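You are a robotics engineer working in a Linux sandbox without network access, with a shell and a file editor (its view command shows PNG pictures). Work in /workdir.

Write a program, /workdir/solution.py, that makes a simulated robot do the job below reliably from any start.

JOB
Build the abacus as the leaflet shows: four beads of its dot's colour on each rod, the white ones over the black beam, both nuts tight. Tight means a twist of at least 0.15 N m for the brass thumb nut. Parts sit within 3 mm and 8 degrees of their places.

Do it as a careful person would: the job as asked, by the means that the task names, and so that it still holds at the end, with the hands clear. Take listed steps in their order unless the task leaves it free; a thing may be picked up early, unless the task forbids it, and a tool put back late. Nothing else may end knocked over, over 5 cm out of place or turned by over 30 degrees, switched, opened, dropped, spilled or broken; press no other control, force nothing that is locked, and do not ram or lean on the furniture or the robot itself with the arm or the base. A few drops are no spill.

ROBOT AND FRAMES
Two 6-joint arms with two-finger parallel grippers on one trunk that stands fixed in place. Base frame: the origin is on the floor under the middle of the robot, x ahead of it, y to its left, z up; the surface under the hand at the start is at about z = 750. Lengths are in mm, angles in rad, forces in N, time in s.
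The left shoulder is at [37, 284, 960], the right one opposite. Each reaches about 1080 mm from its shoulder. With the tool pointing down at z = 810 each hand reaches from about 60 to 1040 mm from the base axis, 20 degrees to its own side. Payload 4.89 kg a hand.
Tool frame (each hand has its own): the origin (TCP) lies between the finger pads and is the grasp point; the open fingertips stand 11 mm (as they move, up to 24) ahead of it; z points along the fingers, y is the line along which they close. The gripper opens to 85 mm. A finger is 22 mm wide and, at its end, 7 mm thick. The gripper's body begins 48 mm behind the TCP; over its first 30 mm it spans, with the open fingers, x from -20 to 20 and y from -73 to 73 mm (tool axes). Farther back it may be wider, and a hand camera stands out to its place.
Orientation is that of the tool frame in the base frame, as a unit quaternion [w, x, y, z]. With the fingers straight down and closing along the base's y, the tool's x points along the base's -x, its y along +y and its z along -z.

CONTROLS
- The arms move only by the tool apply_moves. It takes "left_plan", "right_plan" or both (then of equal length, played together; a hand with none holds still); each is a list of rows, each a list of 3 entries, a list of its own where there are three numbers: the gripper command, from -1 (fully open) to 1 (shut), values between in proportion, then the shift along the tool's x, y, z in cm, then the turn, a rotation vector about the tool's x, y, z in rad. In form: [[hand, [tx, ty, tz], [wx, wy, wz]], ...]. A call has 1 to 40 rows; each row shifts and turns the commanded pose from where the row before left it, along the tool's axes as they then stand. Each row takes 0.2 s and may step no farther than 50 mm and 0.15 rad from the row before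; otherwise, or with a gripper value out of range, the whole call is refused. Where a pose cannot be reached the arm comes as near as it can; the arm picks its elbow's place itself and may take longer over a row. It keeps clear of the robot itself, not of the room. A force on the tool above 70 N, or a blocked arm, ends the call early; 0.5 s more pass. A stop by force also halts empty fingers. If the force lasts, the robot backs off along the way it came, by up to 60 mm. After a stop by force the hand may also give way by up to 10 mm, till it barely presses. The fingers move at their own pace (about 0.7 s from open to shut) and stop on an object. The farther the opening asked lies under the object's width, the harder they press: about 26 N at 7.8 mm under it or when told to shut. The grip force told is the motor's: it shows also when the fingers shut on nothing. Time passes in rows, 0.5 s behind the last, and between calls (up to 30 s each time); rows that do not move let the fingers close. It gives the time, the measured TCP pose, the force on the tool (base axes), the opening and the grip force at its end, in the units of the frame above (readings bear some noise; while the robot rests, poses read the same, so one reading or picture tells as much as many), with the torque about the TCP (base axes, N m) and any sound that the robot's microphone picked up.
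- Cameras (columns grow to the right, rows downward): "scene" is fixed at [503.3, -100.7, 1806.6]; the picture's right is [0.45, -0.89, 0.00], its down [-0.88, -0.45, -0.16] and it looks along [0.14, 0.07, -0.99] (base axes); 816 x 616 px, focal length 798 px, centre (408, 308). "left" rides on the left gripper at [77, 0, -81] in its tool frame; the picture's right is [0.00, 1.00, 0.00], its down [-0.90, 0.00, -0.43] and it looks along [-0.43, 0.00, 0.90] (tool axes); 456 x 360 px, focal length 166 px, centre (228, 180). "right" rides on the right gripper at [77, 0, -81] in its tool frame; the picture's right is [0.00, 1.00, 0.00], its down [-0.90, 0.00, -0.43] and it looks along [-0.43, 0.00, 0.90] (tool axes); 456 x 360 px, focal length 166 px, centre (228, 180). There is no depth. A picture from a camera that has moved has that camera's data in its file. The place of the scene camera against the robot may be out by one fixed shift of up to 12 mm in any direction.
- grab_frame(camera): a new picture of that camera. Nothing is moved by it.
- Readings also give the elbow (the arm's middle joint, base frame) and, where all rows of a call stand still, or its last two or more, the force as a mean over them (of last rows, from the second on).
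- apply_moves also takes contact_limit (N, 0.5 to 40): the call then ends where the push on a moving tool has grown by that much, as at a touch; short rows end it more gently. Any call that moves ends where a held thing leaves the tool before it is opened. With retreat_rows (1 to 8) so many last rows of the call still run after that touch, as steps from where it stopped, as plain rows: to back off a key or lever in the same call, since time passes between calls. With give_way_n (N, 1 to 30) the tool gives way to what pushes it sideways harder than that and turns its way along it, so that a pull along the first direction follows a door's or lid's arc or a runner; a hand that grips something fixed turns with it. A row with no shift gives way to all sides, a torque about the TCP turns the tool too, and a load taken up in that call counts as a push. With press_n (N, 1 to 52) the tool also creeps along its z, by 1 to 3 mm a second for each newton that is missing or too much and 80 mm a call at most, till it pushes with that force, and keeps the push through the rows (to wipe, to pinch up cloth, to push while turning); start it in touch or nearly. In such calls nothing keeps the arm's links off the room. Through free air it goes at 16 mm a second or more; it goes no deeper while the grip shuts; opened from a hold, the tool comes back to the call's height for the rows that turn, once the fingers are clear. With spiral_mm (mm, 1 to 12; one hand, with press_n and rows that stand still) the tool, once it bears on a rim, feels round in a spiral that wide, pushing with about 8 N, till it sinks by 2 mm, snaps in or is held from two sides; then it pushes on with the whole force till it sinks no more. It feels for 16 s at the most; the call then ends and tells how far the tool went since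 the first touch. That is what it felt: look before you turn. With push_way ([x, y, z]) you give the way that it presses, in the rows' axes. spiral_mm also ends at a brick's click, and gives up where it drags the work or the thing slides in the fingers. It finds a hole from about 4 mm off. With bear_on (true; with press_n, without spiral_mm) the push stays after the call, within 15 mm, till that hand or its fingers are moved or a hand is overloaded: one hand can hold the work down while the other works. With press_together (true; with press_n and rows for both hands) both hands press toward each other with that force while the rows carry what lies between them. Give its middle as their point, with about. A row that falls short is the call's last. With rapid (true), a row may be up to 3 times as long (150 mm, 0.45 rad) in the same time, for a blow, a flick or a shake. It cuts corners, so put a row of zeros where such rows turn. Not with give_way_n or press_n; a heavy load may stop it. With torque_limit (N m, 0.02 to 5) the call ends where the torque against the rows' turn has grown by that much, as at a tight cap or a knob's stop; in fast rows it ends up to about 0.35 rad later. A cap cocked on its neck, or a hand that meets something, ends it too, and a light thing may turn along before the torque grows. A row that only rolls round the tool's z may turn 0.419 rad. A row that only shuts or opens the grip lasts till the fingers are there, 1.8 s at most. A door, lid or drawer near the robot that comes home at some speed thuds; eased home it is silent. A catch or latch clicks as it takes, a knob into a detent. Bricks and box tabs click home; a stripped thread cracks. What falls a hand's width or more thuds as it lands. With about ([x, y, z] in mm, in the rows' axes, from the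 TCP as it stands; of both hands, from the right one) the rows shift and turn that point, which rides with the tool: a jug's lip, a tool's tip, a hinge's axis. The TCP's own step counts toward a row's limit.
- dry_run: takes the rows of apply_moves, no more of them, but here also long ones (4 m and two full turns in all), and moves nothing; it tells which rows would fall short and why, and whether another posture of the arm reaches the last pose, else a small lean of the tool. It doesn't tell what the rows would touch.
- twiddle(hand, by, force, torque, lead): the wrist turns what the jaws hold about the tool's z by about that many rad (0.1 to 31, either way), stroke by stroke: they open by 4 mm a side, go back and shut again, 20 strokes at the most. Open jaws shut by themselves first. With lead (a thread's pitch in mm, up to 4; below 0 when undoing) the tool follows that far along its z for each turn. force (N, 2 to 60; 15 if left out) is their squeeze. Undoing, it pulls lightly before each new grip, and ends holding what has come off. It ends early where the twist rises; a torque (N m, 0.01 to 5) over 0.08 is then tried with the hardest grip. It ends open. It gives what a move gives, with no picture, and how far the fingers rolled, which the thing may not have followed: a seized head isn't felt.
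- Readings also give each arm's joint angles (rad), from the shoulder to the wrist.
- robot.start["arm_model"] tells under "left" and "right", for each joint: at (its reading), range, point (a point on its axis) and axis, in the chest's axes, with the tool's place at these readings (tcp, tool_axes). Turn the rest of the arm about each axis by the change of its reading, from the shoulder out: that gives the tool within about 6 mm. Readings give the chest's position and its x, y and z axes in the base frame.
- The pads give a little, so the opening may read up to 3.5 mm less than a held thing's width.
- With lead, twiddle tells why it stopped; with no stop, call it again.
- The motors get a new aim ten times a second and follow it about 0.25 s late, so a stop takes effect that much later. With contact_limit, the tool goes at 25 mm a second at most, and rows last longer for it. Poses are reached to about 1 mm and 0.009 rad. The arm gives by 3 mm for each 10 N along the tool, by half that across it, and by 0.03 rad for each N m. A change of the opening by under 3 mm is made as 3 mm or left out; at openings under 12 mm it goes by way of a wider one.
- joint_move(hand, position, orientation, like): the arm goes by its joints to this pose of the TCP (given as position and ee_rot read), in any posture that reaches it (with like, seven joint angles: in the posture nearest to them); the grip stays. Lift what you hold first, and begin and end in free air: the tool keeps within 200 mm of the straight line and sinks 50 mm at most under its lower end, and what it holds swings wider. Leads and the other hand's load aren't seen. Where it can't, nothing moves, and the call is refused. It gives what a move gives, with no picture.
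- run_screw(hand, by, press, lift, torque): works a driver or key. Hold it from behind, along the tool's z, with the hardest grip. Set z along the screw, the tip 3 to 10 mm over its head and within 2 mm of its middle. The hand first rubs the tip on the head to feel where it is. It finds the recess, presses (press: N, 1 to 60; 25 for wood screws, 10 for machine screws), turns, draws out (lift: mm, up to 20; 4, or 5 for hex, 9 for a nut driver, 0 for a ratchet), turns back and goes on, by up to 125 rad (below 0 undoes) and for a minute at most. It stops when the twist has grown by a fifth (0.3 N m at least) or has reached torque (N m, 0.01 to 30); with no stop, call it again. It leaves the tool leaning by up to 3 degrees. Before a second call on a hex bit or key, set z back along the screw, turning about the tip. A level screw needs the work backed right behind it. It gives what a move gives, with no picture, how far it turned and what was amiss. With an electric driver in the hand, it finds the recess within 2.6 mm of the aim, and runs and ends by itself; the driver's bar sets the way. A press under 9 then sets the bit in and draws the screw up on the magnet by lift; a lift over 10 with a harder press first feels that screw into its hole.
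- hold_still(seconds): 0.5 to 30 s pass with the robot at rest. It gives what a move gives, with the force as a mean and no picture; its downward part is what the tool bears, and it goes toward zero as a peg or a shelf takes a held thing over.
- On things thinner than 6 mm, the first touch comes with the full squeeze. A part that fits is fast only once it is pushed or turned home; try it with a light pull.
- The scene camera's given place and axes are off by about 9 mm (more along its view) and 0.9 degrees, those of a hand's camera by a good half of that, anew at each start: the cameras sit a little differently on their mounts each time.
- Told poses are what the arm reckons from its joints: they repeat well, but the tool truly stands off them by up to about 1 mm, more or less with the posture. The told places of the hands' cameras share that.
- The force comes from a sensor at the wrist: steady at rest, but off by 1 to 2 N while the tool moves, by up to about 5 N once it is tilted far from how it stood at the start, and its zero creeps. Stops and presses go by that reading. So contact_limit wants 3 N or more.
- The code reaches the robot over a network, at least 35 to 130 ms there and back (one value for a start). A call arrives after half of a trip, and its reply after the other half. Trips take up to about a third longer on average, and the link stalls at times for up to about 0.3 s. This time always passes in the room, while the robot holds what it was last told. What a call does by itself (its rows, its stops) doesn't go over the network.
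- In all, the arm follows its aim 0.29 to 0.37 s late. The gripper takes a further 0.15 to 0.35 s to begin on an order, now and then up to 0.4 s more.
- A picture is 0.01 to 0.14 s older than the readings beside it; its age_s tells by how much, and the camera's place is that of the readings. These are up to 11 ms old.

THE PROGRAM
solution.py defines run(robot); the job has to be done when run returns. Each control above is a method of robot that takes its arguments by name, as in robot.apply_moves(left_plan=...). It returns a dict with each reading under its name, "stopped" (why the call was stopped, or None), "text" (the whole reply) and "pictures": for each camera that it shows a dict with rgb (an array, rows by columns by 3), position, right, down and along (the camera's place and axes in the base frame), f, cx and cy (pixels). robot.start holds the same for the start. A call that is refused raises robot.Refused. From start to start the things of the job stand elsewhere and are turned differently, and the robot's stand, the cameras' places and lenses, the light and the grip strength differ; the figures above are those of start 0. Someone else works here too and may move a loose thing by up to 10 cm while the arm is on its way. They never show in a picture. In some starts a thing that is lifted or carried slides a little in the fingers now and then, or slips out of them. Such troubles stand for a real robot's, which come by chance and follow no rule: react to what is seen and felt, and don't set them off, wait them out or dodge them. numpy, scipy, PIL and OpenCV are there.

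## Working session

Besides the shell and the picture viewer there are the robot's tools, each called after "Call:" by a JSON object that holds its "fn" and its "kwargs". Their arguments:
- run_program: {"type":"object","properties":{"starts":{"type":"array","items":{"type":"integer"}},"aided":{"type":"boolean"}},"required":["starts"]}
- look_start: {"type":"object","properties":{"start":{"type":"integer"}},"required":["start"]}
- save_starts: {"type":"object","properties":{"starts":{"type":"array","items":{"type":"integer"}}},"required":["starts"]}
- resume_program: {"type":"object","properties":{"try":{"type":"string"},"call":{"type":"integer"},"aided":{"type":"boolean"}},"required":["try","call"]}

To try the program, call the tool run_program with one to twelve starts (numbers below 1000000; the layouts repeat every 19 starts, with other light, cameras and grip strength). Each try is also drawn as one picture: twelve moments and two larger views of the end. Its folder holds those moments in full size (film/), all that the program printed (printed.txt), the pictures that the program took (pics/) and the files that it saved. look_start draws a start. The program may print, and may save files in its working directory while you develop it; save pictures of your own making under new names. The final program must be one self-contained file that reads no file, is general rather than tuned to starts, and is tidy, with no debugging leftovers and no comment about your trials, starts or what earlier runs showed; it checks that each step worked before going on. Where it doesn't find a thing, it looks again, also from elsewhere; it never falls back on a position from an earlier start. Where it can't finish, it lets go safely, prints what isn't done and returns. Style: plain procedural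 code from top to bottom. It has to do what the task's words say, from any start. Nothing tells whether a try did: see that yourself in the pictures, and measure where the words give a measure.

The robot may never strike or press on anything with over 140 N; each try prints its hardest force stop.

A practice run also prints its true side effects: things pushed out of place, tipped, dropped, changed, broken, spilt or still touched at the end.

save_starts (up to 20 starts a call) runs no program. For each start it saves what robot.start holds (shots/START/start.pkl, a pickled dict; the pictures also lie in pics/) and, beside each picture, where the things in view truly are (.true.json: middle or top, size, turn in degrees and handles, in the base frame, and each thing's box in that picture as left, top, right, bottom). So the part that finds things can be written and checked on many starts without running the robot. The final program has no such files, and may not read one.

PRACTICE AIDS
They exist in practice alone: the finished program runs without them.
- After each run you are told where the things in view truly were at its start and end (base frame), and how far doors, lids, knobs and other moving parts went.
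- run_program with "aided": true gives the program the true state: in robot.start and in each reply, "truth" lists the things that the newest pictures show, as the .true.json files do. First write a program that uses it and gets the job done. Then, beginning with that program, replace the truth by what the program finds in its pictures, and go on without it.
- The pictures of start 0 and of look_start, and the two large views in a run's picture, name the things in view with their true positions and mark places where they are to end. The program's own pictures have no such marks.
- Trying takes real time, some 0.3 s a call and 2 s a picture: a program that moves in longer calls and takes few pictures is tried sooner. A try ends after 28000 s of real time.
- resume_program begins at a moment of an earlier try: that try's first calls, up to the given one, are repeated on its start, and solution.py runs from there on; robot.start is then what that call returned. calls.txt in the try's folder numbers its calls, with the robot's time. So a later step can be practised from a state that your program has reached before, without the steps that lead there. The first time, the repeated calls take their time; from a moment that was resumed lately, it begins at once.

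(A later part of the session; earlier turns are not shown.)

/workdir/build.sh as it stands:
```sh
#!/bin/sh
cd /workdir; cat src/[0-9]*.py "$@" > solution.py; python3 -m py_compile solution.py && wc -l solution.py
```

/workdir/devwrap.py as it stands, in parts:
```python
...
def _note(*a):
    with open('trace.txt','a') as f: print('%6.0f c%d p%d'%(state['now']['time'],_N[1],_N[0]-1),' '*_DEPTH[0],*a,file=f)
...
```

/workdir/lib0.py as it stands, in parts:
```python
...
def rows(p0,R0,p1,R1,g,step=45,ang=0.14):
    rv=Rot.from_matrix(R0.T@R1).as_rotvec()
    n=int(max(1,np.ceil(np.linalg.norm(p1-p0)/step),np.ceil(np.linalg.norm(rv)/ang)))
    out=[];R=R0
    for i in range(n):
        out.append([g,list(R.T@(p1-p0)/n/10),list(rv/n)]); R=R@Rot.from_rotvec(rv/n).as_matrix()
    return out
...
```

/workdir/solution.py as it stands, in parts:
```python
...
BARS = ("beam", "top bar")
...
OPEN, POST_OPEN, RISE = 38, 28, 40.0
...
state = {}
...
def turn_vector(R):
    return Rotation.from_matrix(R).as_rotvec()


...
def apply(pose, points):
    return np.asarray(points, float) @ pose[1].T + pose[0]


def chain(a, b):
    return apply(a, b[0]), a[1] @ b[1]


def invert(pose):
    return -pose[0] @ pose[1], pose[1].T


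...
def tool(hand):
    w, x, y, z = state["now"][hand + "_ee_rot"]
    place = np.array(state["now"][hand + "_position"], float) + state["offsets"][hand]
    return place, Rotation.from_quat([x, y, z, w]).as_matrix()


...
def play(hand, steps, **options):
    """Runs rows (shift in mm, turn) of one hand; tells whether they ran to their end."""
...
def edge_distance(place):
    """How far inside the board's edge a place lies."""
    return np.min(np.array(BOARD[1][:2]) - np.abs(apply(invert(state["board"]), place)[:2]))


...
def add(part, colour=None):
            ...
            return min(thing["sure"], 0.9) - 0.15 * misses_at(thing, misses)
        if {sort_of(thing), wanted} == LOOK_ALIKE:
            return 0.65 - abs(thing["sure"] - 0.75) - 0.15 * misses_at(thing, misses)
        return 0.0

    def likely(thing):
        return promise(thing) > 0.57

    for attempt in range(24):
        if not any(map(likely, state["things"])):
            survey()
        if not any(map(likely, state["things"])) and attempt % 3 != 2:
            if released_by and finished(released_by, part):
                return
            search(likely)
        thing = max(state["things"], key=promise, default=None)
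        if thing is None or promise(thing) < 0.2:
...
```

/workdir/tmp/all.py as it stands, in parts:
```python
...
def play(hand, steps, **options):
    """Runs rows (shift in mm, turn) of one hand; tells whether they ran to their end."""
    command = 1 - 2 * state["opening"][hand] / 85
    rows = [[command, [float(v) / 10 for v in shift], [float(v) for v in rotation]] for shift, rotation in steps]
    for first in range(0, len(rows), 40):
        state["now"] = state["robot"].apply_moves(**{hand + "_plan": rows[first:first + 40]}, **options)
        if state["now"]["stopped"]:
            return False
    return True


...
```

View /workdir/tmp/a.png

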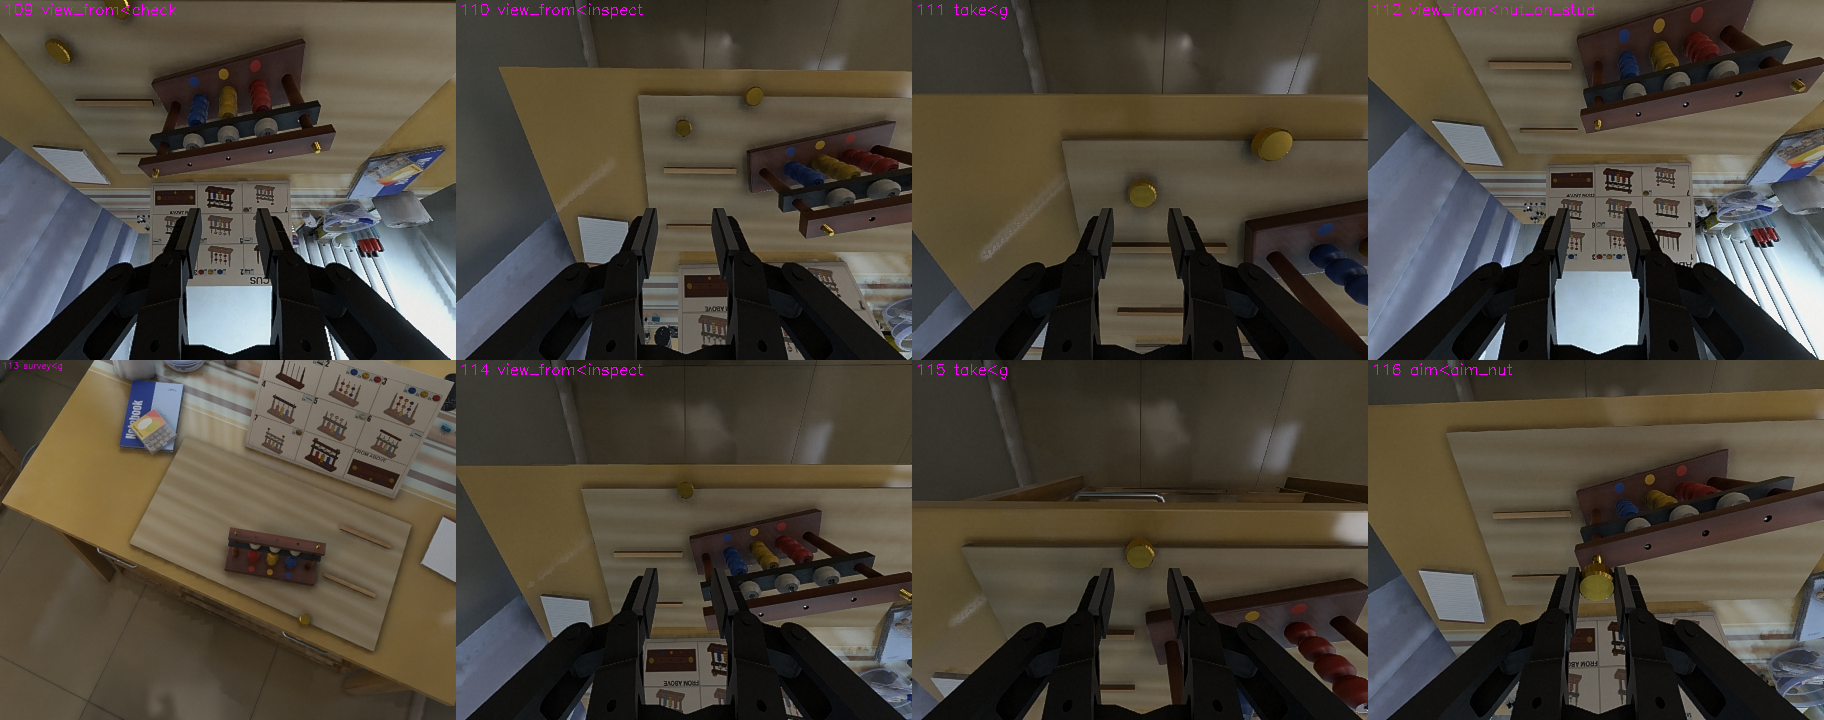

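```bash
cd /workdir; awk '$1>=385 && $1<=545' runs/019_start53/trace.txt | grep -v "track_stand\|! short travel\|let_go None thud" | sed 's/apply_moves //; s/\/None//; s/  */ /g; s/\[ /[/g; s/ M \[.*\] gap/ gap/' | cut -c1-170 | head -40; echo; awk '$1>=740 && $1<=925' runs/019_start53/trace.txt | grep -v "track_stand\|! short travel\|let_go None thud" | sed 's/apply_moves //; s/\/None//; s/  */ /g; s/\[ /[/g; s/ M \[.*\] gap/ gap/' | cut -c1-170 | head -50
```

```text
 388 c245 p52 sits = True sh 0.76 [-0.04 -0.21 -0.16]
 388 c245 p52 add = None real 598
 388 c245 p52 add> ('bead', 0.0, 56.0) yellow
 393 c248 p53 survey = None be0.87 to0.94 re1.23 re1.22 nu1.03 re0.32 nu0.52 nu0.63 nu0.54 wh1.03 wh0.95 nu0.40 wh0.97 wh0.05 wh0.08 wh0.33
 393 c248 p53 search> 
 423 c255 p55 search = None 
 423 c255 p55 take> nut@[719.9 -159. 769.2] t0 s0.81 ('bead', 'yellow') ('bead', 0.0, 56.0)
 440 c260 p56 remeasure = 0.80 nut@[720.7 -160.4 769. ] t0 s0.81 last 0.68
 440 c260 p56 take = None 
 446 c263 p57 survey = None be0.88 to0.93 re1.24 nu1.03 re1.22 re0.34 nu0.52 nu0.62 wh1.02 nu0.53 wh0.94 nu0.41 wh0.97 wh0.06 wh0.10 wh0.33
 446 c264 p58 survey = None be0.88 to0.93 re1.24 nu1.03 re1.22 re0.30 nu0.50 nu0.63 nu0.54 wh1.03 wh0.94 wh0.98 nu0.41 wh0.06 wh0.08 wh0.35
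 446 c264 p58 search> 
 507 c276 p62 search = None 
 507 c276 p62 take> bead/yellow@[574. -9.1 758. ] t0 s0.73 ('bead', 'yellow') ('bead', 0.0, 56.0)
 515 c279 p63 remeasure = 0.62 nut@[570.5 -10.4 760. ] t91 s0.73 last 0.64
 523 c283 p65 remeasure = 0.63 nut@[569.9 -9.2 762. ] t90 s0.73 last 0.64
 523 c283 p65 take = None 
 531 c285 p66 survey = None be0.88 to0.93 re1.24 nu1.03 re1.21 re0.33 nu0.50 nu0.62 nu0.53 wh1.02 wh0.95 wh0.97 nu0.41 wh0.05 wh0.33 wh0.08 wh0.17
 531 c286 p67 survey = None be0.88 to0.93 re1.24 nu1.03 re1.21 re0.33 nu0.52 nu0.62 nu0.55 wh1.02 wh0.96 wh0.99 nu0.41 wh0.05 wh0.08 wh0.34
 531 c286 p67 take> nut@[572.6 82.9 760. ] t0 s0.62 ('bead', 'yellow') ('bead', 0.0, 56.0)

 755 c385 p87 sits = True sh 0.63 [0.32 -0.41 0.09]
 755 c385 p87 add = None real 1226
 755 c385 p87 add> ('bead', -45.0, 100.0) white
 755 c385 p87 take> bead/white@[888.4 53.5 767. ] t0 s1.02 ('bead', 'white') ('bead', -45.0, 100.0)
 766 c389 p88 remeasure = 0.79 bead/white@[888. 52.8 767. ] t0 s1.02 last 0.63
 766 c389 p88 take = None 
 772 c392 p89 survey = None to0.93 nu1.05 re0.32 nu0.53 nu0.52 wh1.01 wh0.95 nu0.40 wh0.96 wh0.06 wh0.09 wh0.33
 772 c392 p89 take> bead/white@[886.2 148. 767. ] t0 s0.95 ('bead', 'white') ('bead', -45.0, 100.0)
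 783 c396 p90 remeasure = 0.77 bead/white@[886.5 146.8 767. ] t0 s0.95 last 0.63
 785 c398 p91 remeasure = 0.76 bead/white@[886.4 146.4 767. ] t0 s0.95 last 0.70
 795 c403 p91 take = left left [6.04 0. 17.11] lean 8.2 roll 0.0 gap 25.7 R[0. -8. 0.]
 800 c405 p92 measure_grip = True left [6.23 0.04 17.18] lean 8.0 roll 0.1 gap 25.7 sh 0.66
 804 c409 p92 line_up = None err [0.51 -0.03 0.12]
 814 c415 p93 sits = True sh 0.78 [-0.13 0.03 -0.24]
 814 c415 p93 add = None real 1322
 814 c415 p93 add> ('bead', 0.0, 100.0) white
 814 c415 p93 take> bead/white@[888.4 53.6 767. ] t0 s1.01 ('bead', 'white') ('bead', 0.0, 100.0)
 818 c418 p94 remeasure = 0.75 bead/white@[887.9 52.8 767. ] t0 s1.01 last 0.59
 818 c418 p94 take = None 
 824 c420 p95 survey = None to0.92 nu1.04 re0.31 nu0.51 nu0.53 wh1.00 nu0.39 wh0.97 wh0.06 wh0.08 wh0.33
 824 c420 p95 take> bead/white@[710.2 153.9 767. ] t0 s0.97 ('bead', 'white') ('bead', 0.0, 100.0)
 834 c423 p96 remeasure = 0.82 bead/white@[711.5 153.2 767. ] t0 s0.97 last 0.68
 836 c425 p97 remeasure = 0.78 bead/white@[711.4 152.8 767. ] t0 s0.97 last 0.73
 847 c432 p97 take = left left [-0.26 0. 17. ] lean -0.4 roll 0.0 gap 25.9 R[0. 0. 0.]
 851 c434 p98 measure_grip = True left [-0.54 -0.36 16.8 ] lean -0.5 roll -0.0 gap 25.9 sh 0.77
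 855 c437 p98 line_up = None err [-0.8 -0.9 0.54]
 864 c443 p99 sits = True sh 0.79 [-0. 0.1 0.31]
 864 c443 p99 add = None real 1401
 864 c443 p99 add> ('bead', 45.0, 100.0) white
 864 c443 p99 take> bead/white@[888.4 53.5 767. ] t0 s1.00 ('bead', 'white') ('bead', 45.0, 100.0)
 868 c446 p100 remeasure = 0.87 bead/white@[887.9 52.9 767. ] t0 s1.00 last 0.71
 868 c446 p100 take = None 
 875 c449 p101 survey = None to0.93 nu1.04 re0.30 nu0.53 nu0.53 wh1.01 nu0.39 wh0.06 wh0.08 wh0.33
 875 c449 p101 take> bead/white@[888.4 53.6 767. ] t0 s1.01 ('bead', 'white') ('bead', 45.0, 100.0)
 888 c453 p102 remeasure = 0.70 bead/white@[887.9 52.7 767. ] t0 s1.01 last 0.54
 888 c453 p102 take = None 
 888 c453 p102 slide_stand> bead/white@[887.9 52.7 767. ] t0 s1.01
 898 c455 p102 hold_post> right -88.00
 913 c463 p103 hold_post = [-22.5 -38.97 10. ] 
 924 c468 p104 slide_stand = True 
```

```bash
cd /workdir; f(){ awk -v a=$2 -v b=$3 '$1>=a && $1<=b' runs/$1/trace.txt | grep -v "track_stand\|! short travel\|let_go None thud\|add = None\|line_up\|twiddle" | sed 's/apply_moves //; s/\/None//; s/  */ /g; s/\[ /[/g; s/ M \[.*\] gap/ gap/' | cut -c1-160 | head -${4:-30}; echo; }; f 019_start53 531 560; f 019_start53 1280 1400; f 019_start32 600 720; f 019_start40 705 850
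```

```text
 531 c285 p66 survey = None be0.88 to0.93 re1.24 nu1.03 re1.21 re0.33 nu0.50 nu0.62 nu0.53 wh1.02 wh0.95 wh0.97 nu0.41 wh0.05 wh0.33 wh0.08 wh0.17
 531 c286 p67 survey = None be0.88 to0.93 re1.24 nu1.03 re1.21 re0.33 nu0.52 nu0.62 nu0.55 wh1.02 wh0.96 wh0.99 nu0.41 wh0.05 wh0.08 wh0.34
 531 c286 p67 take> nut@[572.6 82.9 760. ] t0 s0.62 ('bead', 'yellow') ('bead', 0.0, 56.0)
 557 c289 p68 remeasure = 0.67 bead/yellow@[571.3 81.6 764.3] t87 s0.62 last 0.74

 1283 c569 p121 screw_on = None 
 1286 c571 p122 sits = True sh 0.74 [0.02 -0.02 -0.04]
 1286 c571 p122 add> ('nut', 88.0, 146.0)
 1291 c574 p123 survey = None re0.31 nu0.52 nu0.54 nu0.40 wh0.05 wh0.08 wh0.33 wh0.15
 1291 c574 p123 search> 
 1326 c586 p127 search = None 
 1326 c586 p127 take> nut@[574.3 -13.4 760. ] t0 s0.64 ('nut', None) ('nut', 88.0, 146.0)
 1332 c589 p128 remeasure = 0.59 nut@[572.9 -10. 762.3] t89 s0.64 last 0.58
 1339 c593 p130 remeasure = 0.51 nut@[570.2 -9.3 762.6] t83 s0.64 last 0.51
 1345 c595 p131 remeasure = 0.54 nut@[570. -9.1 762. ] t88 s0.64 last 0.62
 1359 c601 p131 take = right right [5.96 0. 18.71] lean -44.9 roll 0.0 gap 24.7 R[-3. -43. -1.]
 1359 c601 p131 lay_down> right
 1369 c605 p131 lay_down = None 
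 1369 c605 p131 take> nut@[629.5 -10.1 775.5] t0 s2.00 ('nut', None) ('nut', 88.0, 146.0)
 1379 c609 p132 remeasure = 0.74 nut@[630.5 -9.6 769. ] t0 s2.00 last 0.63
 1381 c611 p133 remeasure = 0.67 nut@[630.3 -10. 769. ] t0 s2.00 last 0.62
 1392 c617 p133 take = left left [-0.2 0. 17.83] lean 0.4 roll 0.0 gap 24.5 R[0. -0. 0.]
 1397 c619 p134 measure_grip = True left [-0.17 0.02 17.92] lean 0.7 roll -0.0 gap 24.5 sh 0.74
 1397 c619 p134 screw_on> left ('nut', 88.0, 146.0) 
 1397 c619 p134 hold_post> right -88.00

 606 c363 p73 slide_stand = True 
 606 c363 p73 add> ('beam', 0.0, 86.0)
 606 c363 p73 take> beam@[948.9 450. 764.7] t38 s0.90 ('beam', None) ('beam', 0.0, 86.0)
 617 c368 p74 remeasure = 0.00 beam@[948.9 450. 764.7] t38 s0.90 last 0.23
 617 c368 p74 take = None 
 622 c370 p75 survey = None be0.89 to0.89 nu1.15 nu1.14 wh1.09 wh1.10 wh0.98 wh0.61 wh0.58 wh0.10 wh0.74 wh0.23 bl0.16 wh0.14 bl0.08 wh0.57 wh0.64 wh-0.01
 622 c370 p75 take> beam@[959.2 453.7 765.1] t38 s0.89 ('beam', None) ('beam', 0.0, 86.0)
 635 c373 p76 remeasure = 0.00 beam@[959.2 453.7 765.1] t38 s0.89 last 0.12
 635 c373 p76 take = None 
 640 c376 p77 survey = None be0.90 to0.88 nu1.15 nu1.13 wh1.09 wh0.99 wh1.10 nu0.43 wh0.59 wh0.10 wh0.24 wh0.75 bl0.13 bl0.06 wh0.14 wh0.54 wh-0.01
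 640 c376 p77 take> beam@[958.8 453.4 765. ] t38 s0.90 ('beam', None) ('beam', 0.0, 86.0)
 654 c380 p78 remeasure = 0.00 beam@[958.8 453.4 765. ] t38 s0.90 last 0.18
 654 c380 p78 take = None 
 662 c383 p79 survey = None be0.88 to0.91 nu1.15 nu1.15 wh1.07 re0.37 wh1.00 wh1.10 wh0.64 wh0.09 wh0.28 wh0.75 bl0.17 wh0.17 bl0.06 wh0.62 wh0.58
 662 c384 p80 survey = None be0.91 to0.90 nu1.15 nu1.13 wh1.08 re0.36 wh1.10 wh0.99 wh0.58 wh0.10 wh0.23 bl0.17 wh0.74 wh0.15 bl0.03 bl0.04 wh0.04
 662 c384 p80 search> 
 681 c386 p81 search = None 
 681 c386 p81 take> beam@[818.3 -255.7 772.3] t1 s1.07 ('beam', None) ('beam', 0.0, 86.0)
 694 c389 p82 remeasure = 0.80 beam@[819.6 -256.6 771.9] t4 s1.07 last 0.80
 696 c391 p83 remeasure = 0.76 beam@[820. -256.3 772.2] t0 s1.07 last 0.77
 707 c397 p83 take = right right [-0.05 0. 18.74] lean -0.1 roll 0.0 gap 24.1 R[0. 0. -0.]
 716 c401 p85 measure_grip = True right [0.11 -0.12 18.82] lean -0.1 roll -0.1 gap 24.1 sh 0.69

 709 c426 p86 sits = True sh 0.76 [-0.14 -0.44 -0.04]
 709 c426 p86 add> ('bead', 0.0, 100.0) white
 709 c426 p86 take> bead/white@[921.4 212.9 767. ] t0 s0.94 ('bead', 'white') ('bead', 0.0, 100.0)
 713 c429 p87 remeasure = 0.83 bead/white@[921.4 212.5 767. ] t0 s0.94 last 0.67
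 716 c431 p88 remeasure = 0.00 bead/white@[921.4 212.5 767. ] t0 s0.94 last 0.22
 716 c431 p88 take = None 
 722 c433 p89 survey = None nu0.97 nu1.01 nu0.55 wh0.95 wh0.98 wh0.10 wh0.23 wh0.30 wh0.21
 722 c433 p89 take> bead/white@[967.9 155.8 767. ] t0 s0.95 ('bead', 'white') ('bead', 0.0, 100.0)
 732 c436 p90 remeasure = 0.85 bead/white@[967.4 155.7 767. ] t0 s0.95 last 0.69
 734 c438 p91 remeasure = 0.84 bead/white@[967.3 155.7 767. ] t0 s0.95 last 0.76
 745 c446 p91 take = left left [6.28 0. 18.88] lean 16.3 roll 0.0 gap 25.7 R[0. -16. 0.]
 750 c448 p92 measure_grip = True left [6.1 0.79 18.9 ] lean 16.4 roll 0.0 gap 25.7 sh 0.78
 764 c459 p93 sits = True sh 0.77 [0.01 0.36 0.48]
 764 c459 p93 add> ('bead', 45.0, 100.0) white
 764 c459 p93 take> bead/white@[766.7 91.4 767. ] t0 s0.98 ('bead', 'white') ('bead', 45.0, 100.0)
 767 c462 p94 remeasure = 0.90 bead/white@[767.6 91.8 767. ] t0 s0.98 last 0.74
 770 c464 p95 remeasure = 0.81 bead/white@[767.3 91.5 767. ] t0 s0.98 last 0.70
 778 c469 p95 take = left left [5.96 0. 17.73] lean 7.9 roll 0.0 gap 25.9 R[-4. -7. -30.]
 782 c471 p96 measure_grip = True left [5.79 0.68 17.71] lean 8.0 roll 0.0 gap 25.9 sh 0.75
 795 c481 p97 sits = True sh 0.74 [-0.2 0.42 -0.72]
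 795 c481 p97 add> ('top bar', 0.0, 130.0)
 799 c483 p98 survey = None nu0.96 nu1.00 nu0.53 wh0.11 wh0.24 wh0.31
 799 c483 p98 search> 
 842 c495 p102 search = None 
 842 c495 p102 take> top bar@[919. -375.1 764.9] t10 s0.91 ('top bar', None) ('top bar', 0.0, 130.0)
 848 c498 p103 remeasure = 0.68 top bar@[901.6 -414.5 766.3] t14 s0.91 last 0.67
```

```bash
cd /workdir; cat > tmp/drops.py <<'E'


# practice only: opens the fingers somewhere high on the way, to exercise the recovery
_DROP=[False]; _RNG=[None]; _follow=follow; _add=add
def follow(hand,poses,**o):
    high=[i for i,p in enumerate(poses) if p[0][2]>870]
    if not(_DROP[0] and state['held'][hand] and high and _sys._getframe(1).f_code.co_name=='travel'): return _follow(hand,poses,**o)
    _DROP[0]=False; k=max(int(_RNG[0].choice(high))-1,0); rows=[]; last=tool(hand); poses=(poses+[poses[-1]]*4)[:k+5]
    for i,p in enumerate(poses):
        s,r=chain(invert(last),p); last=p
        rows.append([1.0 if i<k else 0.1,[float(v)/10 for v in s],[float(v) for v in turn_vector(r)]])
    for f in range(0,len(rows),40): state['now']=state['robot'].apply_moves(**{hand+'_plan':rows[f:f+40]})
    state['opening'][hand]=OPEN; play(hand,[(np.zeros(3),np.zeros(3))]*3)
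    _note('DROP',state['held'][hand]['kind'],state['held'][hand]['colour'],'at',poses[k+1][0],'stand frame',apply(invert(state['stand']),poses[k+1][0]),'edge %.0f'%edge_distance(poses[k+1][0]))
    return False
def add(part,colour=None):
    if _RNG[0] is None: _RNG[0]=np.random.default_rng(int(abs(state['robot'].start['left_position'][0])*10)+_SEED)
    if part[0]=='bead' and colour!='white': part=('bead',part[1],8.0+16*sum(f[0]=='bead' and f[1]==part[1] for f in state['fitted']))
    _DROP[0]=dropped=_RNG[0].random()<(0.3 if part[0]=='bead' else 0.6); t=state['now']['time']
    try:
        _add(part,colour)
        if dropped: _note('RESULT recovered',part[0],colour,'in %.0f'%(state['now']['time']-t))
    except GiveUp:
        _note('RESULT LOST',part[0],colour,dropped)
        if part[0] in BARS: raise
_SEED=0
E
./build.sh devwrap.py tmp/drops.py; sed -i 's/for attempt in range(24):/for attempt in range(7):/' solution.py; grep -c "range(7)" solution.py
```

```text
1857 solution.py
1
```

Call:
{"fn": "run_program", "kwargs": {"starts": [0,1,3,5,6,8,10,11,12,13], "aided": true}}

```text
start 0: the program ran to its end; ended at 1754 s after 822 calls; force stops 0; side effects: none; picture: runs/020_start0/film.png
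truly, at the start (base frame, mm): red abacus bead middle [715.0, 230.0, 767.0], turned 116.0 degrees; yellow abacus bead middle [853.0, -26.0, 767.0], turned 165.0 degrees; blue abacus bead middle [706.0, 309.0, 758.0], turned -115.0 degrees; red abacus bead middle [650.0, 23.0, 767.0], turned 180.0 degrees; yellow abacus bead middle [616.0, 168.0, 767.0], turned 163.0 degrees; blue abacus bead middle [677.0, -50.0, 767.0], turned 0.0 degrees; red abacus bead middle [577.0, 299.0, 758.0], turned 48.0 degrees; yellow abacus bead middle [710.0, 152.0, 767.0], turned -90.0 degrees; blue abacus bead middle [677.0, -123.0, 767.0], turned -105.0 degrees; red abacus bead middle [582.0, 97.0, 767.0], turned -113.0 degrees; yellow abacus bead middle [564.0, -226.0, 767.0], turned 34.0 degrees; blue abacus bead middle [556.0, -37.0, 767.0], turned -155.0 degrees; white abacus bead middle [622.0, -63.0, 767.0], turned -170.0 degrees; white abacus bead middle [755.0, 138.0, 767.0], turned 81.0 degrees; white abacus bead middle [789.0, 84.0, 767.0], turned -32.0 degrees; black abacus beam middle [720.0, -255.0, 772.0], turned 0.0 degrees
truly, at the end (base frame, mm): red abacus bead middle [760.0, -24.0, 817.0], turned 44.0 degrees; yellow abacus bead middle [759.0, -70.0, 833.0], turned 111.0 degrees; blue abacus bead middle [759.0, -115.0, 833.0], turned -4.0 degrees; red abacus bead middle [761.0, -24.0, 801.0], turned 126.0 degrees; yellow abacus bead middle [759.0, -70.0, 785.0], turned 164.0 degrees; blue abacus bead middle [759.0, -116.0, 785.0], turned -45.0 degrees; red abacus bead middle [761.0, -25.0, 833.0], turned 110.0 degrees; yellow abacus bead middle [759.0, -71.0, 801.0], turned -89.0 degrees; blue abacus bead middle [759.0, -115.0, 801.0], turned -166.0 degrees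; red abacus bead middle [761.0, -24.0, 785.0], turned -144.0 degrees; yellow abacus bead middle [759.0, -70.0, 817.0], turned 22.0 degrees; blue abacus bead middle [759.0, -115.0, 817.0], turned 149.0 degrees; white abacus bead middle [761.0, -26.0, 877.0], turned 155.0 degrees; white abacus bead middle [760.0, -69.0, 877.0], turned 77.0 degrees; white abacus bead middle [759.0, -115.0, 877.0], turned 57.0 degrees; black abacus beam middle [759.0, -70.0, 863.0], turned -91.0 degrees
The abacus is built and both nuts are tight.
real 4332

start 1: the program ran to its end; ended at 1844 s after 789 calls; force stops 0; side effects: none; picture: runs/020_start1/film.png
truly, at the start (base frame, mm): red abacus bead middle [814.0, 287.0, 758.0], turned 94.0 degrees; yellow abacus bead middle [957.0, 51.0, 767.0], turned 133.0 degrees; blue abacus bead middle [746.0, 235.0, 758.0], turned -83.0 degrees; red abacus bead middle [810.0, 43.0, 767.0], turned -90.0 degrees; yellow abacus bead middle [701.0, 93.0, 767.0], turned -59.0 degrees; blue abacus bead middle [764.0, -28.0, 767.0], turned 1.0 degrees; red abacus bead middle [624.0, 160.0, 761.0], turned 28.0 degrees; yellow abacus bead middle [642.0, -33.0, 767.0], turned 55.0 degrees; blue abacus bead middle [638.0, 64.0, 767.0], turned 77.0 degrees; red abacus bead middle [698.0, -131.0, 767.0], turned -138.0 degrees; yellow abacus bead middle [726.0, -184.0, 767.0], turned -147.0 degrees; blue abacus bead middle [691.0, 45.0, 767.0], turned -90.0 degrees; white abacus bead middle [749.0, 45.0, 767.0], turned -90.0 degrees; white abacus bead middle [860.0, 119.0, 767.0], turned -112.0 degrees; white abacus bead middle [870.0, 174.0, 767.0], turned 166.0 degrees; black abacus beam middle [820.0, -305.0, 772.0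], turned 0.0 degrees
truly, at the end (base frame, mm): red abacus bead middle [796.0, -61.0, 817.0], turned -130.0 degrees; yellow abacus bead middle [791.0, -106.0, 817.0], turned 95.0 degrees; blue abacus bead middle [786.0, -151.0, 785.0], turned -5.0 degrees; red abacus bead middle [797.0, -61.0, 785.0], turned -97.0 degrees; yellow abacus bead middle [791.0, -105.0, 785.0], turned -123.0 degrees; blue abacus bead middle [786.0, -151.0, 801.0], turned -3.0 degrees; red abacus bead middle [796.0, -61.0, 833.0], turned 139.0 degrees; yellow abacus bead middle [791.0, -106.0, 801.0], turned 72.0 degrees; blue abacus bead middle [787.0, -151.0, 817.0], turned 71.0 degrees; red abacus bead middle [796.0, -61.0, 801.0], turned -150.0 degrees; yellow abacus bead middle [791.0, -105.0, 833.0], turned -68.0 degrees; blue abacus bead middle [787.0, -151.0, 833.0], turned -96.0 degrees; white abacus bead middle [796.0, -61.0, 877.0], turned -148.0 degrees; white abacus bead middle [787.0, -150.0, 877.0], turned -120.0 degrees; white abacus bead middle [792.0, -105.0, 877.0], turned -94.0 degrees; black abacus beam middle [791.0, -106.0, 863.0], turned -97.0 degrees
The abacus is built and both nuts are tight.
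real 4275

start 3: the program ran to its end; ended at 1899 s after 805 calls; force stops 0; side effects: none; picture: runs/020_start3/film.png
truly, at the start (base frame, mm): red abacus bead middle [673.0, 349.0, 758.0], turned -41.0 degrees; yellow abacus bead middle [770.0, 202.0, 767.0], turned -90.0 degrees; blue abacus bead middle [713.0, 296.0, 767.0], turned -139.0 degrees; red abacus bead middle [623.0, 140.0, 767.0], turned 22.0 degrees; yellow abacus bead middle [523.0, 216.0, 758.0], turned -158.0 degrees; blue abacus bead middle [677.0, 0.0, 767.0], turned 165.0 degrees; red abacus bead middle [591.0, 314.0, 762.0], turned -179.0 degrees; yellow abacus bead middle [627.0, 208.0, 767.0], turned 52.0 degrees; blue abacus bead middle [577.0, 169.0, 767.0], turned 106.0 degrees; red abacus bead middle [575.0, 57.0, 767.0], turned -78.0 degrees; yellow abacus bead middle [521.0, -48.0, 758.0], turned 45.0 degrees; blue abacus bead middle [523.0, 100.0, 760.0], turned 141.0 degrees; white abacus bead middle [630.0, 57.0, 767.0], turned 76.0 degrees; white abacus bead middle [771.0, 252.0, 767.0], turned 22.0 degrees; white abacus bead middle [862.0, 13.0, 767.0], turned 60.0 degrees; black abacus beam middle [720.0, -205.0, 772.0], turned 0.0 degrees
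truly, at the end (base frame, mm): red abacus bead middle [760.0, 26.0, 833.0], turned -13.0 degrees; yellow abacus bead middle [758.0, -19.0, 801.0], turned -135.0 degrees; blue abacus bead middle [759.0, -65.0, 801.0], turned 167.0 degrees; red abacus bead middle [759.0, 26.0, 801.0], turned -62.0 degrees; yellow abacus bead middle [758.0, -19.0, 833.0], turned -152.0 degrees; blue abacus bead middle [759.0, -64.0, 817.0], turned -148.0 degrees; red abacus bead middle [759.0, 27.0, 817.0], turned -149.0 degrees; yellow abacus bead middle [759.0, -19.0, 785.0], turned 57.0 degrees; blue abacus bead middle [759.0, -65.0, 785.0], turned 112.0 degrees; red abacus bead middle [759.0, 26.0, 785.0], turned -50.0 degrees; yellow abacus bead middle [758.0, -19.0, 817.0], turned 46.0 degrees; blue abacus bead middle [759.0, -64.0, 833.0], turned 99.0 degrees; white abacus bead middle [759.0, -64.0, 877.0], turned 20.0 degrees; white abacus bead middle [562.0, 64.0, 771.0], turned 45.0 degrees; white abacus bead middle [759.0, -19.0, 877.0], turned -166.0 degrees; black abacus beam middle [758.0, -19.0, 863.0], turned -90.0 degrees
The abacus is built and both nuts are tight.
real 4458

start 5: the program ran to its end; ended at 1473 s after 671 calls; force stops 0; side effects: none; picture: runs/020_start5/film.png
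truly, at the start (base frame, mm): red abacus bead middle [637.0, 184.0, 767.0], turned 98.0 degrees; yellow abacus bead middle [870.0, 102.0, 767.0], turned -90.0 degrees; blue abacus bead middle [691.0, 262.0, 758.0], turned -171.0 degrees; red abacus bead middle [771.0, -76.0, 767.0], turned 67.0 degrees; yellow abacus bead middle [689.0, 100.0, 767.0], turned -90.0 degrees; blue abacus bead middle [749.0, -15.0, 767.0], turned -19.0 degrees; red abacus bead middle [639.0, 236.0, 758.0], turned -152.0 degrees; yellow abacus bead middle [837.0, 31.0, 767.0], turned 104.0 degrees; blue abacus bead middle [637.0, 57.0, 767.0], turned 92.0 degrees; red abacus bead middle [663.0, -180.0, 767.0], turned -137.0 degrees; yellow abacus bead middle [656.0, -32.0, 767.0], turned 59.0 degrees; blue abacus bead middle [627.0, -117.0, 762.0], turned -60.0 degrees; white abacus bead middle [742.0, 98.0, 767.0], turned 131.0 degrees; white abacus bead middle [944.0, 18.0, 767.0], turned 98.0 degrees; white abacus bead middle [946.0, -30.0, 767.0], turned -27.0 degrees; black abacus beam middle [854.0, -288.0, 772.0], turned 176.0 degrees
truly, at the end (base frame, mm): red abacus bead middle [807.0, -46.0, 833.0], turned 159.0 degrees; yellow abacus bead middle [805.0, -91.0, 833.0], turned -106.0 degrees; blue abacus bead middle [804.0, -136.0, 817.0], turned 172.0 degrees; red abacus bead middle [806.0, -46.0, 801.0], turned 19.0 degrees; yellow abacus bead middle [805.0, -91.0, 785.0], turned -92.0 degrees; blue abacus bead middle [804.0, -136.0, 801.0], turned -71.0 degrees; red abacus bead middle [807.0, -45.0, 817.0], turned 175.0 degrees; yellow abacus bead middle [806.0, -91.0, 817.0], turned 106.0 degrees; blue abacus bead middle [803.0, -136.0, 785.0], turned 67.0 degrees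; red abacus bead middle [806.0, -46.0, 785.0], turned -145.0 degrees; yellow abacus bead middle [805.0, -90.0, 801.0], turned 73.0 degrees; blue abacus bead middle [804.0, -135.0, 833.0], turned -138.0 degrees; white abacus bead middle [806.0, -91.0, 877.0], turned 125.0 degrees; white abacus bead middle [807.0, -45.0, 877.0], turned 111.0 degrees; white abacus bead middle [805.0, -135.0, 877.0], turned -87.0 degrees; black abacus beam middle [806.0, -91.0, 863.0], turned -92.0 degrees
The abacus is built and both nuts are tight.
real 3887

start 6: the program ran to its end; ended at 2801 s after 1106 calls; force stops 0; side effects: none; picture: runs/020_start6/film.png
truly, at the start (base frame, mm): red abacus bead middle [700.0, 298.0, 767.0], turned -94.0 degrees; yellow abacus bead middle [878.0, 143.0, 767.0], turned 60.0 degrees; blue abacus bead middle [592.0, 271.0, 767.0], turned 117.0 degrees; red abacus bead middle [754.0, 133.0, 767.0], turned -139.0 degrees; yellow abacus bead middle [592.0, 183.0, 767.0], turned -62.0 degrees; blue abacus bead middle [701.0, -40.0, 767.0], turned -171.0 degrees; red abacus bead middle [739.0, 374.0, 758.0], turned -112.0 degrees; yellow abacus bead middle [760.0, 202.0, 767.0], turned -90.0 degrees; blue abacus bead middle [633.0, 115.0, 767.0], turned -116.0 degrees; red abacus bead middle [586.0, -76.0, 767.0], turned 102.0 degrees; yellow abacus bead middle [606.0, -127.0, 767.0], turned 60.0 degrees; blue abacus bead middle [587.0, 54.0, 767.0], turned -169.0 degrees; white abacus bead middle [719.0, 48.0, 767.0], turned -36.0 degrees; white abacus bead middle [829.0, 215.0, 767.0], turned 81.0 degrees; white abacus bead middle [903.0, 68.0, 767.0], turned 76.0 degrees; black abacus beam middle [770.0, -205.0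, 772.0], turned 0.0 degrees
truly, at the end (base frame, mm): red abacus bead middle [811.0, 25.0, 785.0], turned -151.0 degrees; yellow abacus bead middle [957.0, 38.0, 758.0], turned 161.0 degrees; blue abacus bead middle [809.0, -65.0, 833.0], turned -119.0 degrees; red abacus bead middle [811.0, 26.0, 801.0], turned 137.0 degrees; yellow abacus bead middle [810.0, -19.0, 817.0], turned -81.0 degrees; blue abacus bead middle [810.0, -65.0, 817.0], turned 146.0 degrees; red abacus bead middle [811.0, 25.0, 817.0], turned -160.0 degrees; yellow abacus bead middle [811.0, -20.0, 785.0], turned -71.0 degrees; blue abacus bead middle [810.0, -65.0, 785.0], turned -103.0 degrees; red abacus bead middle [811.0, 25.0, 833.0], turned 26.0 degrees; yellow abacus bead middle [810.0, -20.0, 801.0], turned 89.0 degrees; blue abacus bead middle [810.0, -64.0, 801.0], turned 148.0 degrees; white abacus bead middle [809.0, -64.0, 877.0], turned -76.0 degrees; white abacus bead middle [810.0, -19.0, 877.0], turned 72.0 degrees; white abacus bead middle [954.0, 95.0, 758.0], turned -84.0 degrees; black abacus beam middle [811.0, -20.0, 863.0], turned -91.0 degrees
The abacus is built and both nuts are tight.
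real 5313

start 8: the program ran to its end; ended at 1564 s after 673 calls; force stops 0; side effects: none; picture: runs/020_start8/film.png
truly, at the start (base frame, mm): red abacus bead middle [634.0, 321.0, 767.0], turned -138.0 degrees; yellow abacus bead middle [800.0, 204.0, 767.0], turned 172.0 degrees; blue abacus bead middle [587.0, 291.0, 767.0], turned -71.0 degrees; red abacus bead middle [722.0, 215.0, 767.0], turned 14.0 degrees; yellow abacus bead middle [612.0, 144.0, 767.0], turned 92.0 degrees; blue abacus bead middle [661.0, 136.0, 767.0], turned 158.0 degrees; red abacus bead middle [659.0, 384.0, 758.0], turned -134.0 degrees; yellow abacus bead middle [586.0, 221.0, 767.0], turned -124.0 degrees; blue abacus bead middle [742.0, -1.0, 767.0], turned -103.0 degrees; red abacus bead middle [569.0, -115.0, 758.0], turned -67.0 degrees; yellow abacus bead middle [774.0, 259.0, 767.0], turned -39.0 degrees; blue abacus bead middle [636.0, 256.0, 767.0], turned 155.0 degrees; white abacus bead middle [710.0, 105.0, 767.0], turned -121.0 degrees; white abacus bead middle [845.0, 195.0, 767.0], turned 129.0 degrees; white abacus bead middle [891.0, 26.0, 767.0], turned 142.0 degrees; black abacus beam middle [770.0, -155.0, 772.0], turned 0.0 degrees
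truly, at the end (base frame, mm): red abacus bead middle [812.0, 76.0, 801.0], turned -44.0 degrees; yellow abacus bead middle [812.0, 30.0, 817.0], turned -153.0 degrees; blue abacus bead middle [811.0, -14.0, 785.0], turned -45.0 degrees; red abacus bead middle [812.0, 76.0, 785.0], turned 45.0 degrees; yellow abacus bead middle [812.0, 30.0, 785.0], turned 95.0 degrees; blue abacus bead middle [811.0, -15.0, 833.0], turned 152.0 degrees; red abacus bead middle [811.0, 75.0, 833.0], turned 157.0 degrees; yellow abacus bead middle [811.0, 30.0, 833.0], turned -108.0 degrees; blue abacus bead middle [811.0, -14.0, 801.0], turned -134.0 degrees; red abacus bead middle [812.0, 74.0, 817.0], turned 173.0 degrees; yellow abacus bead middle [812.0, 30.0, 801.0], turned -26.0 degrees; blue abacus bead middle [811.0, -14.0, 817.0], turned 121.0 degrees; white abacus bead middle [812.0, 75.0, 877.0], turned -68.0 degrees; white abacus bead middle [811.0, 29.0, 877.0], turned 114.0 degrees; white abacus bead middle [811.0, -14.0, 877.0], turned 142.0 degrees; black abacus beam middle [812.0, 30.0, 863.0], turned 89.0 degrees
The abacus is built and both nuts are tight.
real 3980

start 10: the program ran to its end; ended at 2307 s after 959 calls; force stops 0; side effects: ab yellow on the floor; picture: runs/020_start10/film.png
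truly, at the start (base frame, mm): red abacus bead middle [624.0, 269.0, 758.0], turned 165.0 degrees; yellow abacus bead middle [856.0, 38.0, 767.0], turned -163.0 degrees; blue abacus bead middle [631.0, 213.0, 767.0], turned -91.0 degrees; red abacus bead middle [681.0, -25.0, 767.0], turned 49.0 degrees; yellow abacus bead middle [567.0, -22.0, 767.0], turned 117.0 degrees; blue abacus bead middle [706.0, 74.0, 767.0], turned -124.0 degrees; red abacus bead middle [617.0, 318.0, 758.0], turned 77.0 degrees; yellow abacus bead middle [556.0, -133.0, 767.0], turned -163.0 degrees; blue abacus bead middle [552.0, -90.0, 767.0], turned 1.0 degrees; red abacus bead middle [538.0, 134.0, 767.0], turned -146.0 degrees; yellow abacus bead middle [646.0, -167.0, 767.0], turned 8.0 degrees; blue abacus bead middle [542.0, 48.0, 767.0], turned 90.0 degrees; white abacus bead middle [649.0, 95.0, 767.0], turned -90.0 degrees; white abacus bead middle [771.0, 212.0, 767.0], turned -90.0 degrees; white abacus bead middle [787.0, 85.0, 767.0], turned 100.0 degrees; black abacus beam middle [720.0, -255.0, 772.0], turned 0.0 degrees
truly, at the end (base frame, mm): red abacus bead middle [762.0, -26.0, 817.0], turned -178.0 degrees; yellow abacus bead middle [761.0, -71.0, 801.0], turned -177.0 degrees; blue abacus bead middle [760.0, -116.0, 801.0], turned -12.0 degrees; red abacus bead middle [761.0, -25.0, 785.0], turned -25.0 degrees; yellow abacus bead middle [418.0, 1095.0, 8.0], turned 157.0 degrees; blue abacus bead middle [760.0, -116.0, 785.0], turned -102.0 degrees; red abacus bead middle [760.0, -26.0, 833.0], turned 94.0 degrees; yellow abacus bead middle [761.0, -71.0, 817.0], turned -167.0 degrees; blue abacus bead middle [760.0, -116.0, 833.0], turned 154.0 degrees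; red abacus bead middle [761.0, -26.0, 801.0], turned -127.0 degrees; yellow abacus bead middle [761.0, -71.0, 785.0], turned 10.0 degrees; blue abacus bead middle [760.0, -116.0, 817.0], turned 104.0 degrees; white abacus bead middle [762.0, -26.0, 877.0], turned -135.0 degrees; white abacus bead middle [760.0, -71.0, 877.0], turned -91.0 degrees; white abacus bead middle [760.0, -116.0, 877.0], turned -111.0 degrees; black abacus beam middle [761.0, -72.0, 863.0], turned 89.0 degrees
The abacus is built and both nuts are tight.
real 4753

start 11: the program ran to its end; ended at 2228 s after 955 calls; force stops 0; side effects: none; picture: runs/020_start11/film.png
truly, at the start (base frame, mm): red abacus bead middle [741.0, 479.0, 758.0], turned 58.0 degrees; yellow abacus bead middle [957.0, 163.0, 767.0], turned 7.0 degrees; blue abacus bead middle [672.0, 368.0, 767.0], turned 160.0 degrees; red abacus bead middle [778.0, 290.0, 767.0], turned 85.0 degrees; yellow abacus bead middle [689.0, 300.0, 767.0], turned -90.0 degrees; blue abacus bead middle [787.0, 166.0, 767.0], turned -50.0 degrees; red abacus bead middle [816.0, 463.0, 758.0], turned -50.0 degrees; yellow abacus bead middle [825.0, 291.0, 767.0], turned 155.0 degrees; blue abacus bead middle [665.0, 182.0, 767.0], turned -47.0 degrees; red abacus bead middle [687.0, 249.0, 767.0], turned 70.0 degrees; yellow abacus bead middle [653.0, 9.0, 767.0], turned -104.0 degrees; blue abacus bead middle [627.0, 269.0, 762.0], turned -150.0 degrees; white abacus bead middle [749.0, 245.0, 767.0], turned -90.0 degrees; white abacus bead middle [950.0, 225.0, 767.0], turned -71.0 degrees; white abacus bead middle [869.0, 245.0, 767.0], turned -90.0 degrees; black abacus beam middle [820.0, -105.0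, 772.0], turned 0.0 degrees
truly, at the end (base frame, mm): red abacus bead middle [761.0, 110.0, 817.0], turned 38.0 degrees; yellow abacus bead middle [763.0, 65.0, 833.0], turned 114.0 degrees; blue abacus bead middle [764.0, 20.0, 801.0], turned 46.0 degrees; red abacus bead middle [761.0, 110.0, 785.0], turned -11.0 degrees; yellow abacus bead middle [763.0, 64.0, 817.0], turned 152.0 degrees; blue abacus bead middle [764.0, 19.0, 785.0], turned -63.0 degrees; red abacus bead middle [761.0, 110.0, 833.0], turned -100.0 degrees; yellow abacus bead middle [763.0, 64.0, 801.0], turned -176.0 degrees; blue abacus bead middle [765.0, 20.0, 817.0], turned 74.0 degrees; red abacus bead middle [761.0, 110.0, 801.0], turned 37.0 degrees; yellow abacus bead middle [763.0, 64.0, 785.0], turned -108.0 degrees; blue abacus bead middle [764.0, 19.0, 833.0], turned 55.0 degrees; white abacus bead middle [763.0, 64.0, 877.0], turned -43.0 degrees; white abacus bead middle [764.0, 20.0, 877.0], turned -69.0 degrees; white abacus bead middle [1029.0, 141.0, 762.0], turned 160.0 degrees; black abacus beam middle [762.0, 65.0, 863.0], turned -87.0 degrees
The abacus is built and both nuts are tight.
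real 4800

start 12: the program ran to its end; ended at 2136 s after 854 calls; force stops 0; side effects: ab red on the floor; picture: runs/020_start12/film.png
truly, at the start (base frame, mm): red abacus bead middle [612.0, 255.0, 758.0], turned -61.0 degrees; yellow abacus bead middle [807.0, 10.0, 767.0], turned -7.0 degrees; blue abacus bead middle [645.0, 307.0, 758.0], turned -37.0 degrees; red abacus bead middle [566.0, -94.0, 767.0], turned 62.0 degrees; yellow abacus bead middle [539.0, 100.0, 767.0], turned -90.0 degrees; blue abacus bead middle [618.0, -2.0, 767.0], turned -32.0 degrees; red abacus bead middle [552.0, 279.0, 758.0], turned 109.0 degrees; yellow abacus bead middle [660.0, 102.0, 767.0], turned -90.0 degrees; blue abacus bead middle [492.0, 114.0, 767.0], turned -177.0 degrees; red abacus bead middle [505.0, -135.0, 767.0], turned 167.0 degrees; yellow abacus bead middle [510.0, -226.0, 767.0], turned 146.0 degrees; blue abacus bead middle [513.0, 40.0, 767.0], turned -116.0 degrees; white abacus bead middle [641.0, -82.0, 767.0], turned -165.0 degrees; white abacus bead middle [701.0, 30.0, 767.0], turned -81.0 degrees; white abacus bead middle [783.0, -61.0, 767.0], turned 79.0 degrees; black abacus beam middle [670.0, -305.0, 772.0], turned 0.0 degrees
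truly, at the end (base frame, mm): red abacus bead middle [711.0, 75.0, 817.0], turned -45.0 degrees; yellow abacus bead middle [709.0, 30.0, 833.0], turned 54.0 degrees; blue abacus bead middle [708.0, -14.0, 785.0], turned -13.0 degrees; red abacus bead middle [711.0, 76.0, 785.0], turned 35.0 degrees; yellow abacus bead middle [710.0, 30.0, 785.0], turned -97.0 degrees; blue abacus bead middle [709.0, -14.0, 833.0], turned -55.0 degrees; red abacus bead middle [296.0, -345.0, 8.0], turned -28.0 degrees; yellow abacus bead middle [709.0, 30.0, 801.0], turned -92.0 degrees; blue abacus bead middle [709.0, -14.0, 801.0], turned -175.0 degrees; red abacus bead middle [711.0, 75.0, 801.0], turned 97.0 degrees; yellow abacus bead middle [709.0, 30.0, 817.0], turned 165.0 degrees; blue abacus bead middle [709.0, -15.0, 817.0], turned -160.0 degrees; white abacus bead middle [710.0, 30.0, 877.0], turned -117.0 degrees; white abacus bead middle [711.0, 75.0, 877.0], turned -30.0 degrees; white abacus bead middle [708.0, -13.0, 877.0], turned 114.0 degrees; black abacus beam middle [709.0, 30.0, 863.0], turned 88.0 degrees
The abacus is built and both nuts are tight.
real 4699

start 13: the program ran to its end; ended at 1145 s after 580 calls; force stops 0; side effects: none; picture: runs/020_start13/film.png
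truly, at the start (base frame, mm): red abacus bead middle [621.0, 246.0, 762.0], turned 79.0 degrees; yellow abacus bead middle [891.0, 170.0, 767.0], turned 165.0 degrees; blue abacus bead middle [815.0, 303.0, 758.0], turned -99.0 degrees; red abacus bead middle [789.0, 64.0, 767.0], turned -86.0 degrees; yellow abacus bead middle [648.0, -114.0, 767.0], turned -132.0 degrees; blue abacus bead middle [765.0, -17.0, 767.0], turned 67.0 degrees; red abacus bead middle [673.0, 296.0, 758.0], turned -78.0 degrees; yellow abacus bead middle [670.0, -57.0, 767.0], turned 171.0 degrees; blue abacus bead middle [645.0, 64.0, 767.0], turned -128.0 degrees; red abacus bead middle [819.0, 156.0, 767.0], turned -170.0 degrees; yellow abacus bead middle [674.0, -218.0, 767.0], turned 115.0 degrees; blue abacus bead middle [675.0, 113.0, 767.0], turned -87.0 degrees; white abacus bead middle [809.0, 107.0, 767.0], turned -86.0 degrees; white abacus bead middle [854.0, 92.0, 767.0], turned -112.0 degrees; white abacus bead middle [945.0, 29.0, 767.0], turned 66.0 degrees; black abacus beam middle [820.0, -255.0, 772.0], turned 0.0 degrees
truly, at the end (base frame, mm): red abacus bead middle [816.0, -26.0, 833.0], turned 146.0 degrees; yellow abacus bead middle [811.0, -71.0, 785.0], turned 167.0 degrees; blue abacus bead middle [805.0, -115.0, 785.0], turned -8.0 degrees; red abacus bead middle [816.0, -26.0, 801.0], turned -10.0 degrees; yellow abacus bead middle [812.0, -71.0, 817.0], turned -119.0 degrees; blue abacus bead middle [806.0, -115.0, 817.0], turned 169.0 degrees; red abacus bead middle [817.0, -26.0, 817.0], turned 128.0 degrees; yellow abacus bead middle [811.0, -71.0, 801.0], turned 71.0 degrees; blue abacus bead middle [806.0, -115.0, 833.0], turned -11.0 degrees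; red abacus bead middle [816.0, -26.0, 785.0], turned 91.0 degrees; yellow abacus bead middle [812.0, -71.0, 833.0], turned 92.0 degrees; blue abacus bead middle [806.0, -116.0, 801.0], turned -96.0 degrees; white abacus bead middle [809.0, 107.0, 767.0], turned -86.0 degrees; white abacus bead middle [854.0, 92.0, 767.0], turned -112.0 degrees; white abacus bead middle [945.0, 29.0, 767.0], turned 66.0 degrees; black abacus beam middle [828.0, -176.0, 783.0], turned 84.0 degrees
Not done: the beam could not be fitted. Parts fitted: 12 of 19.
real 1982
```

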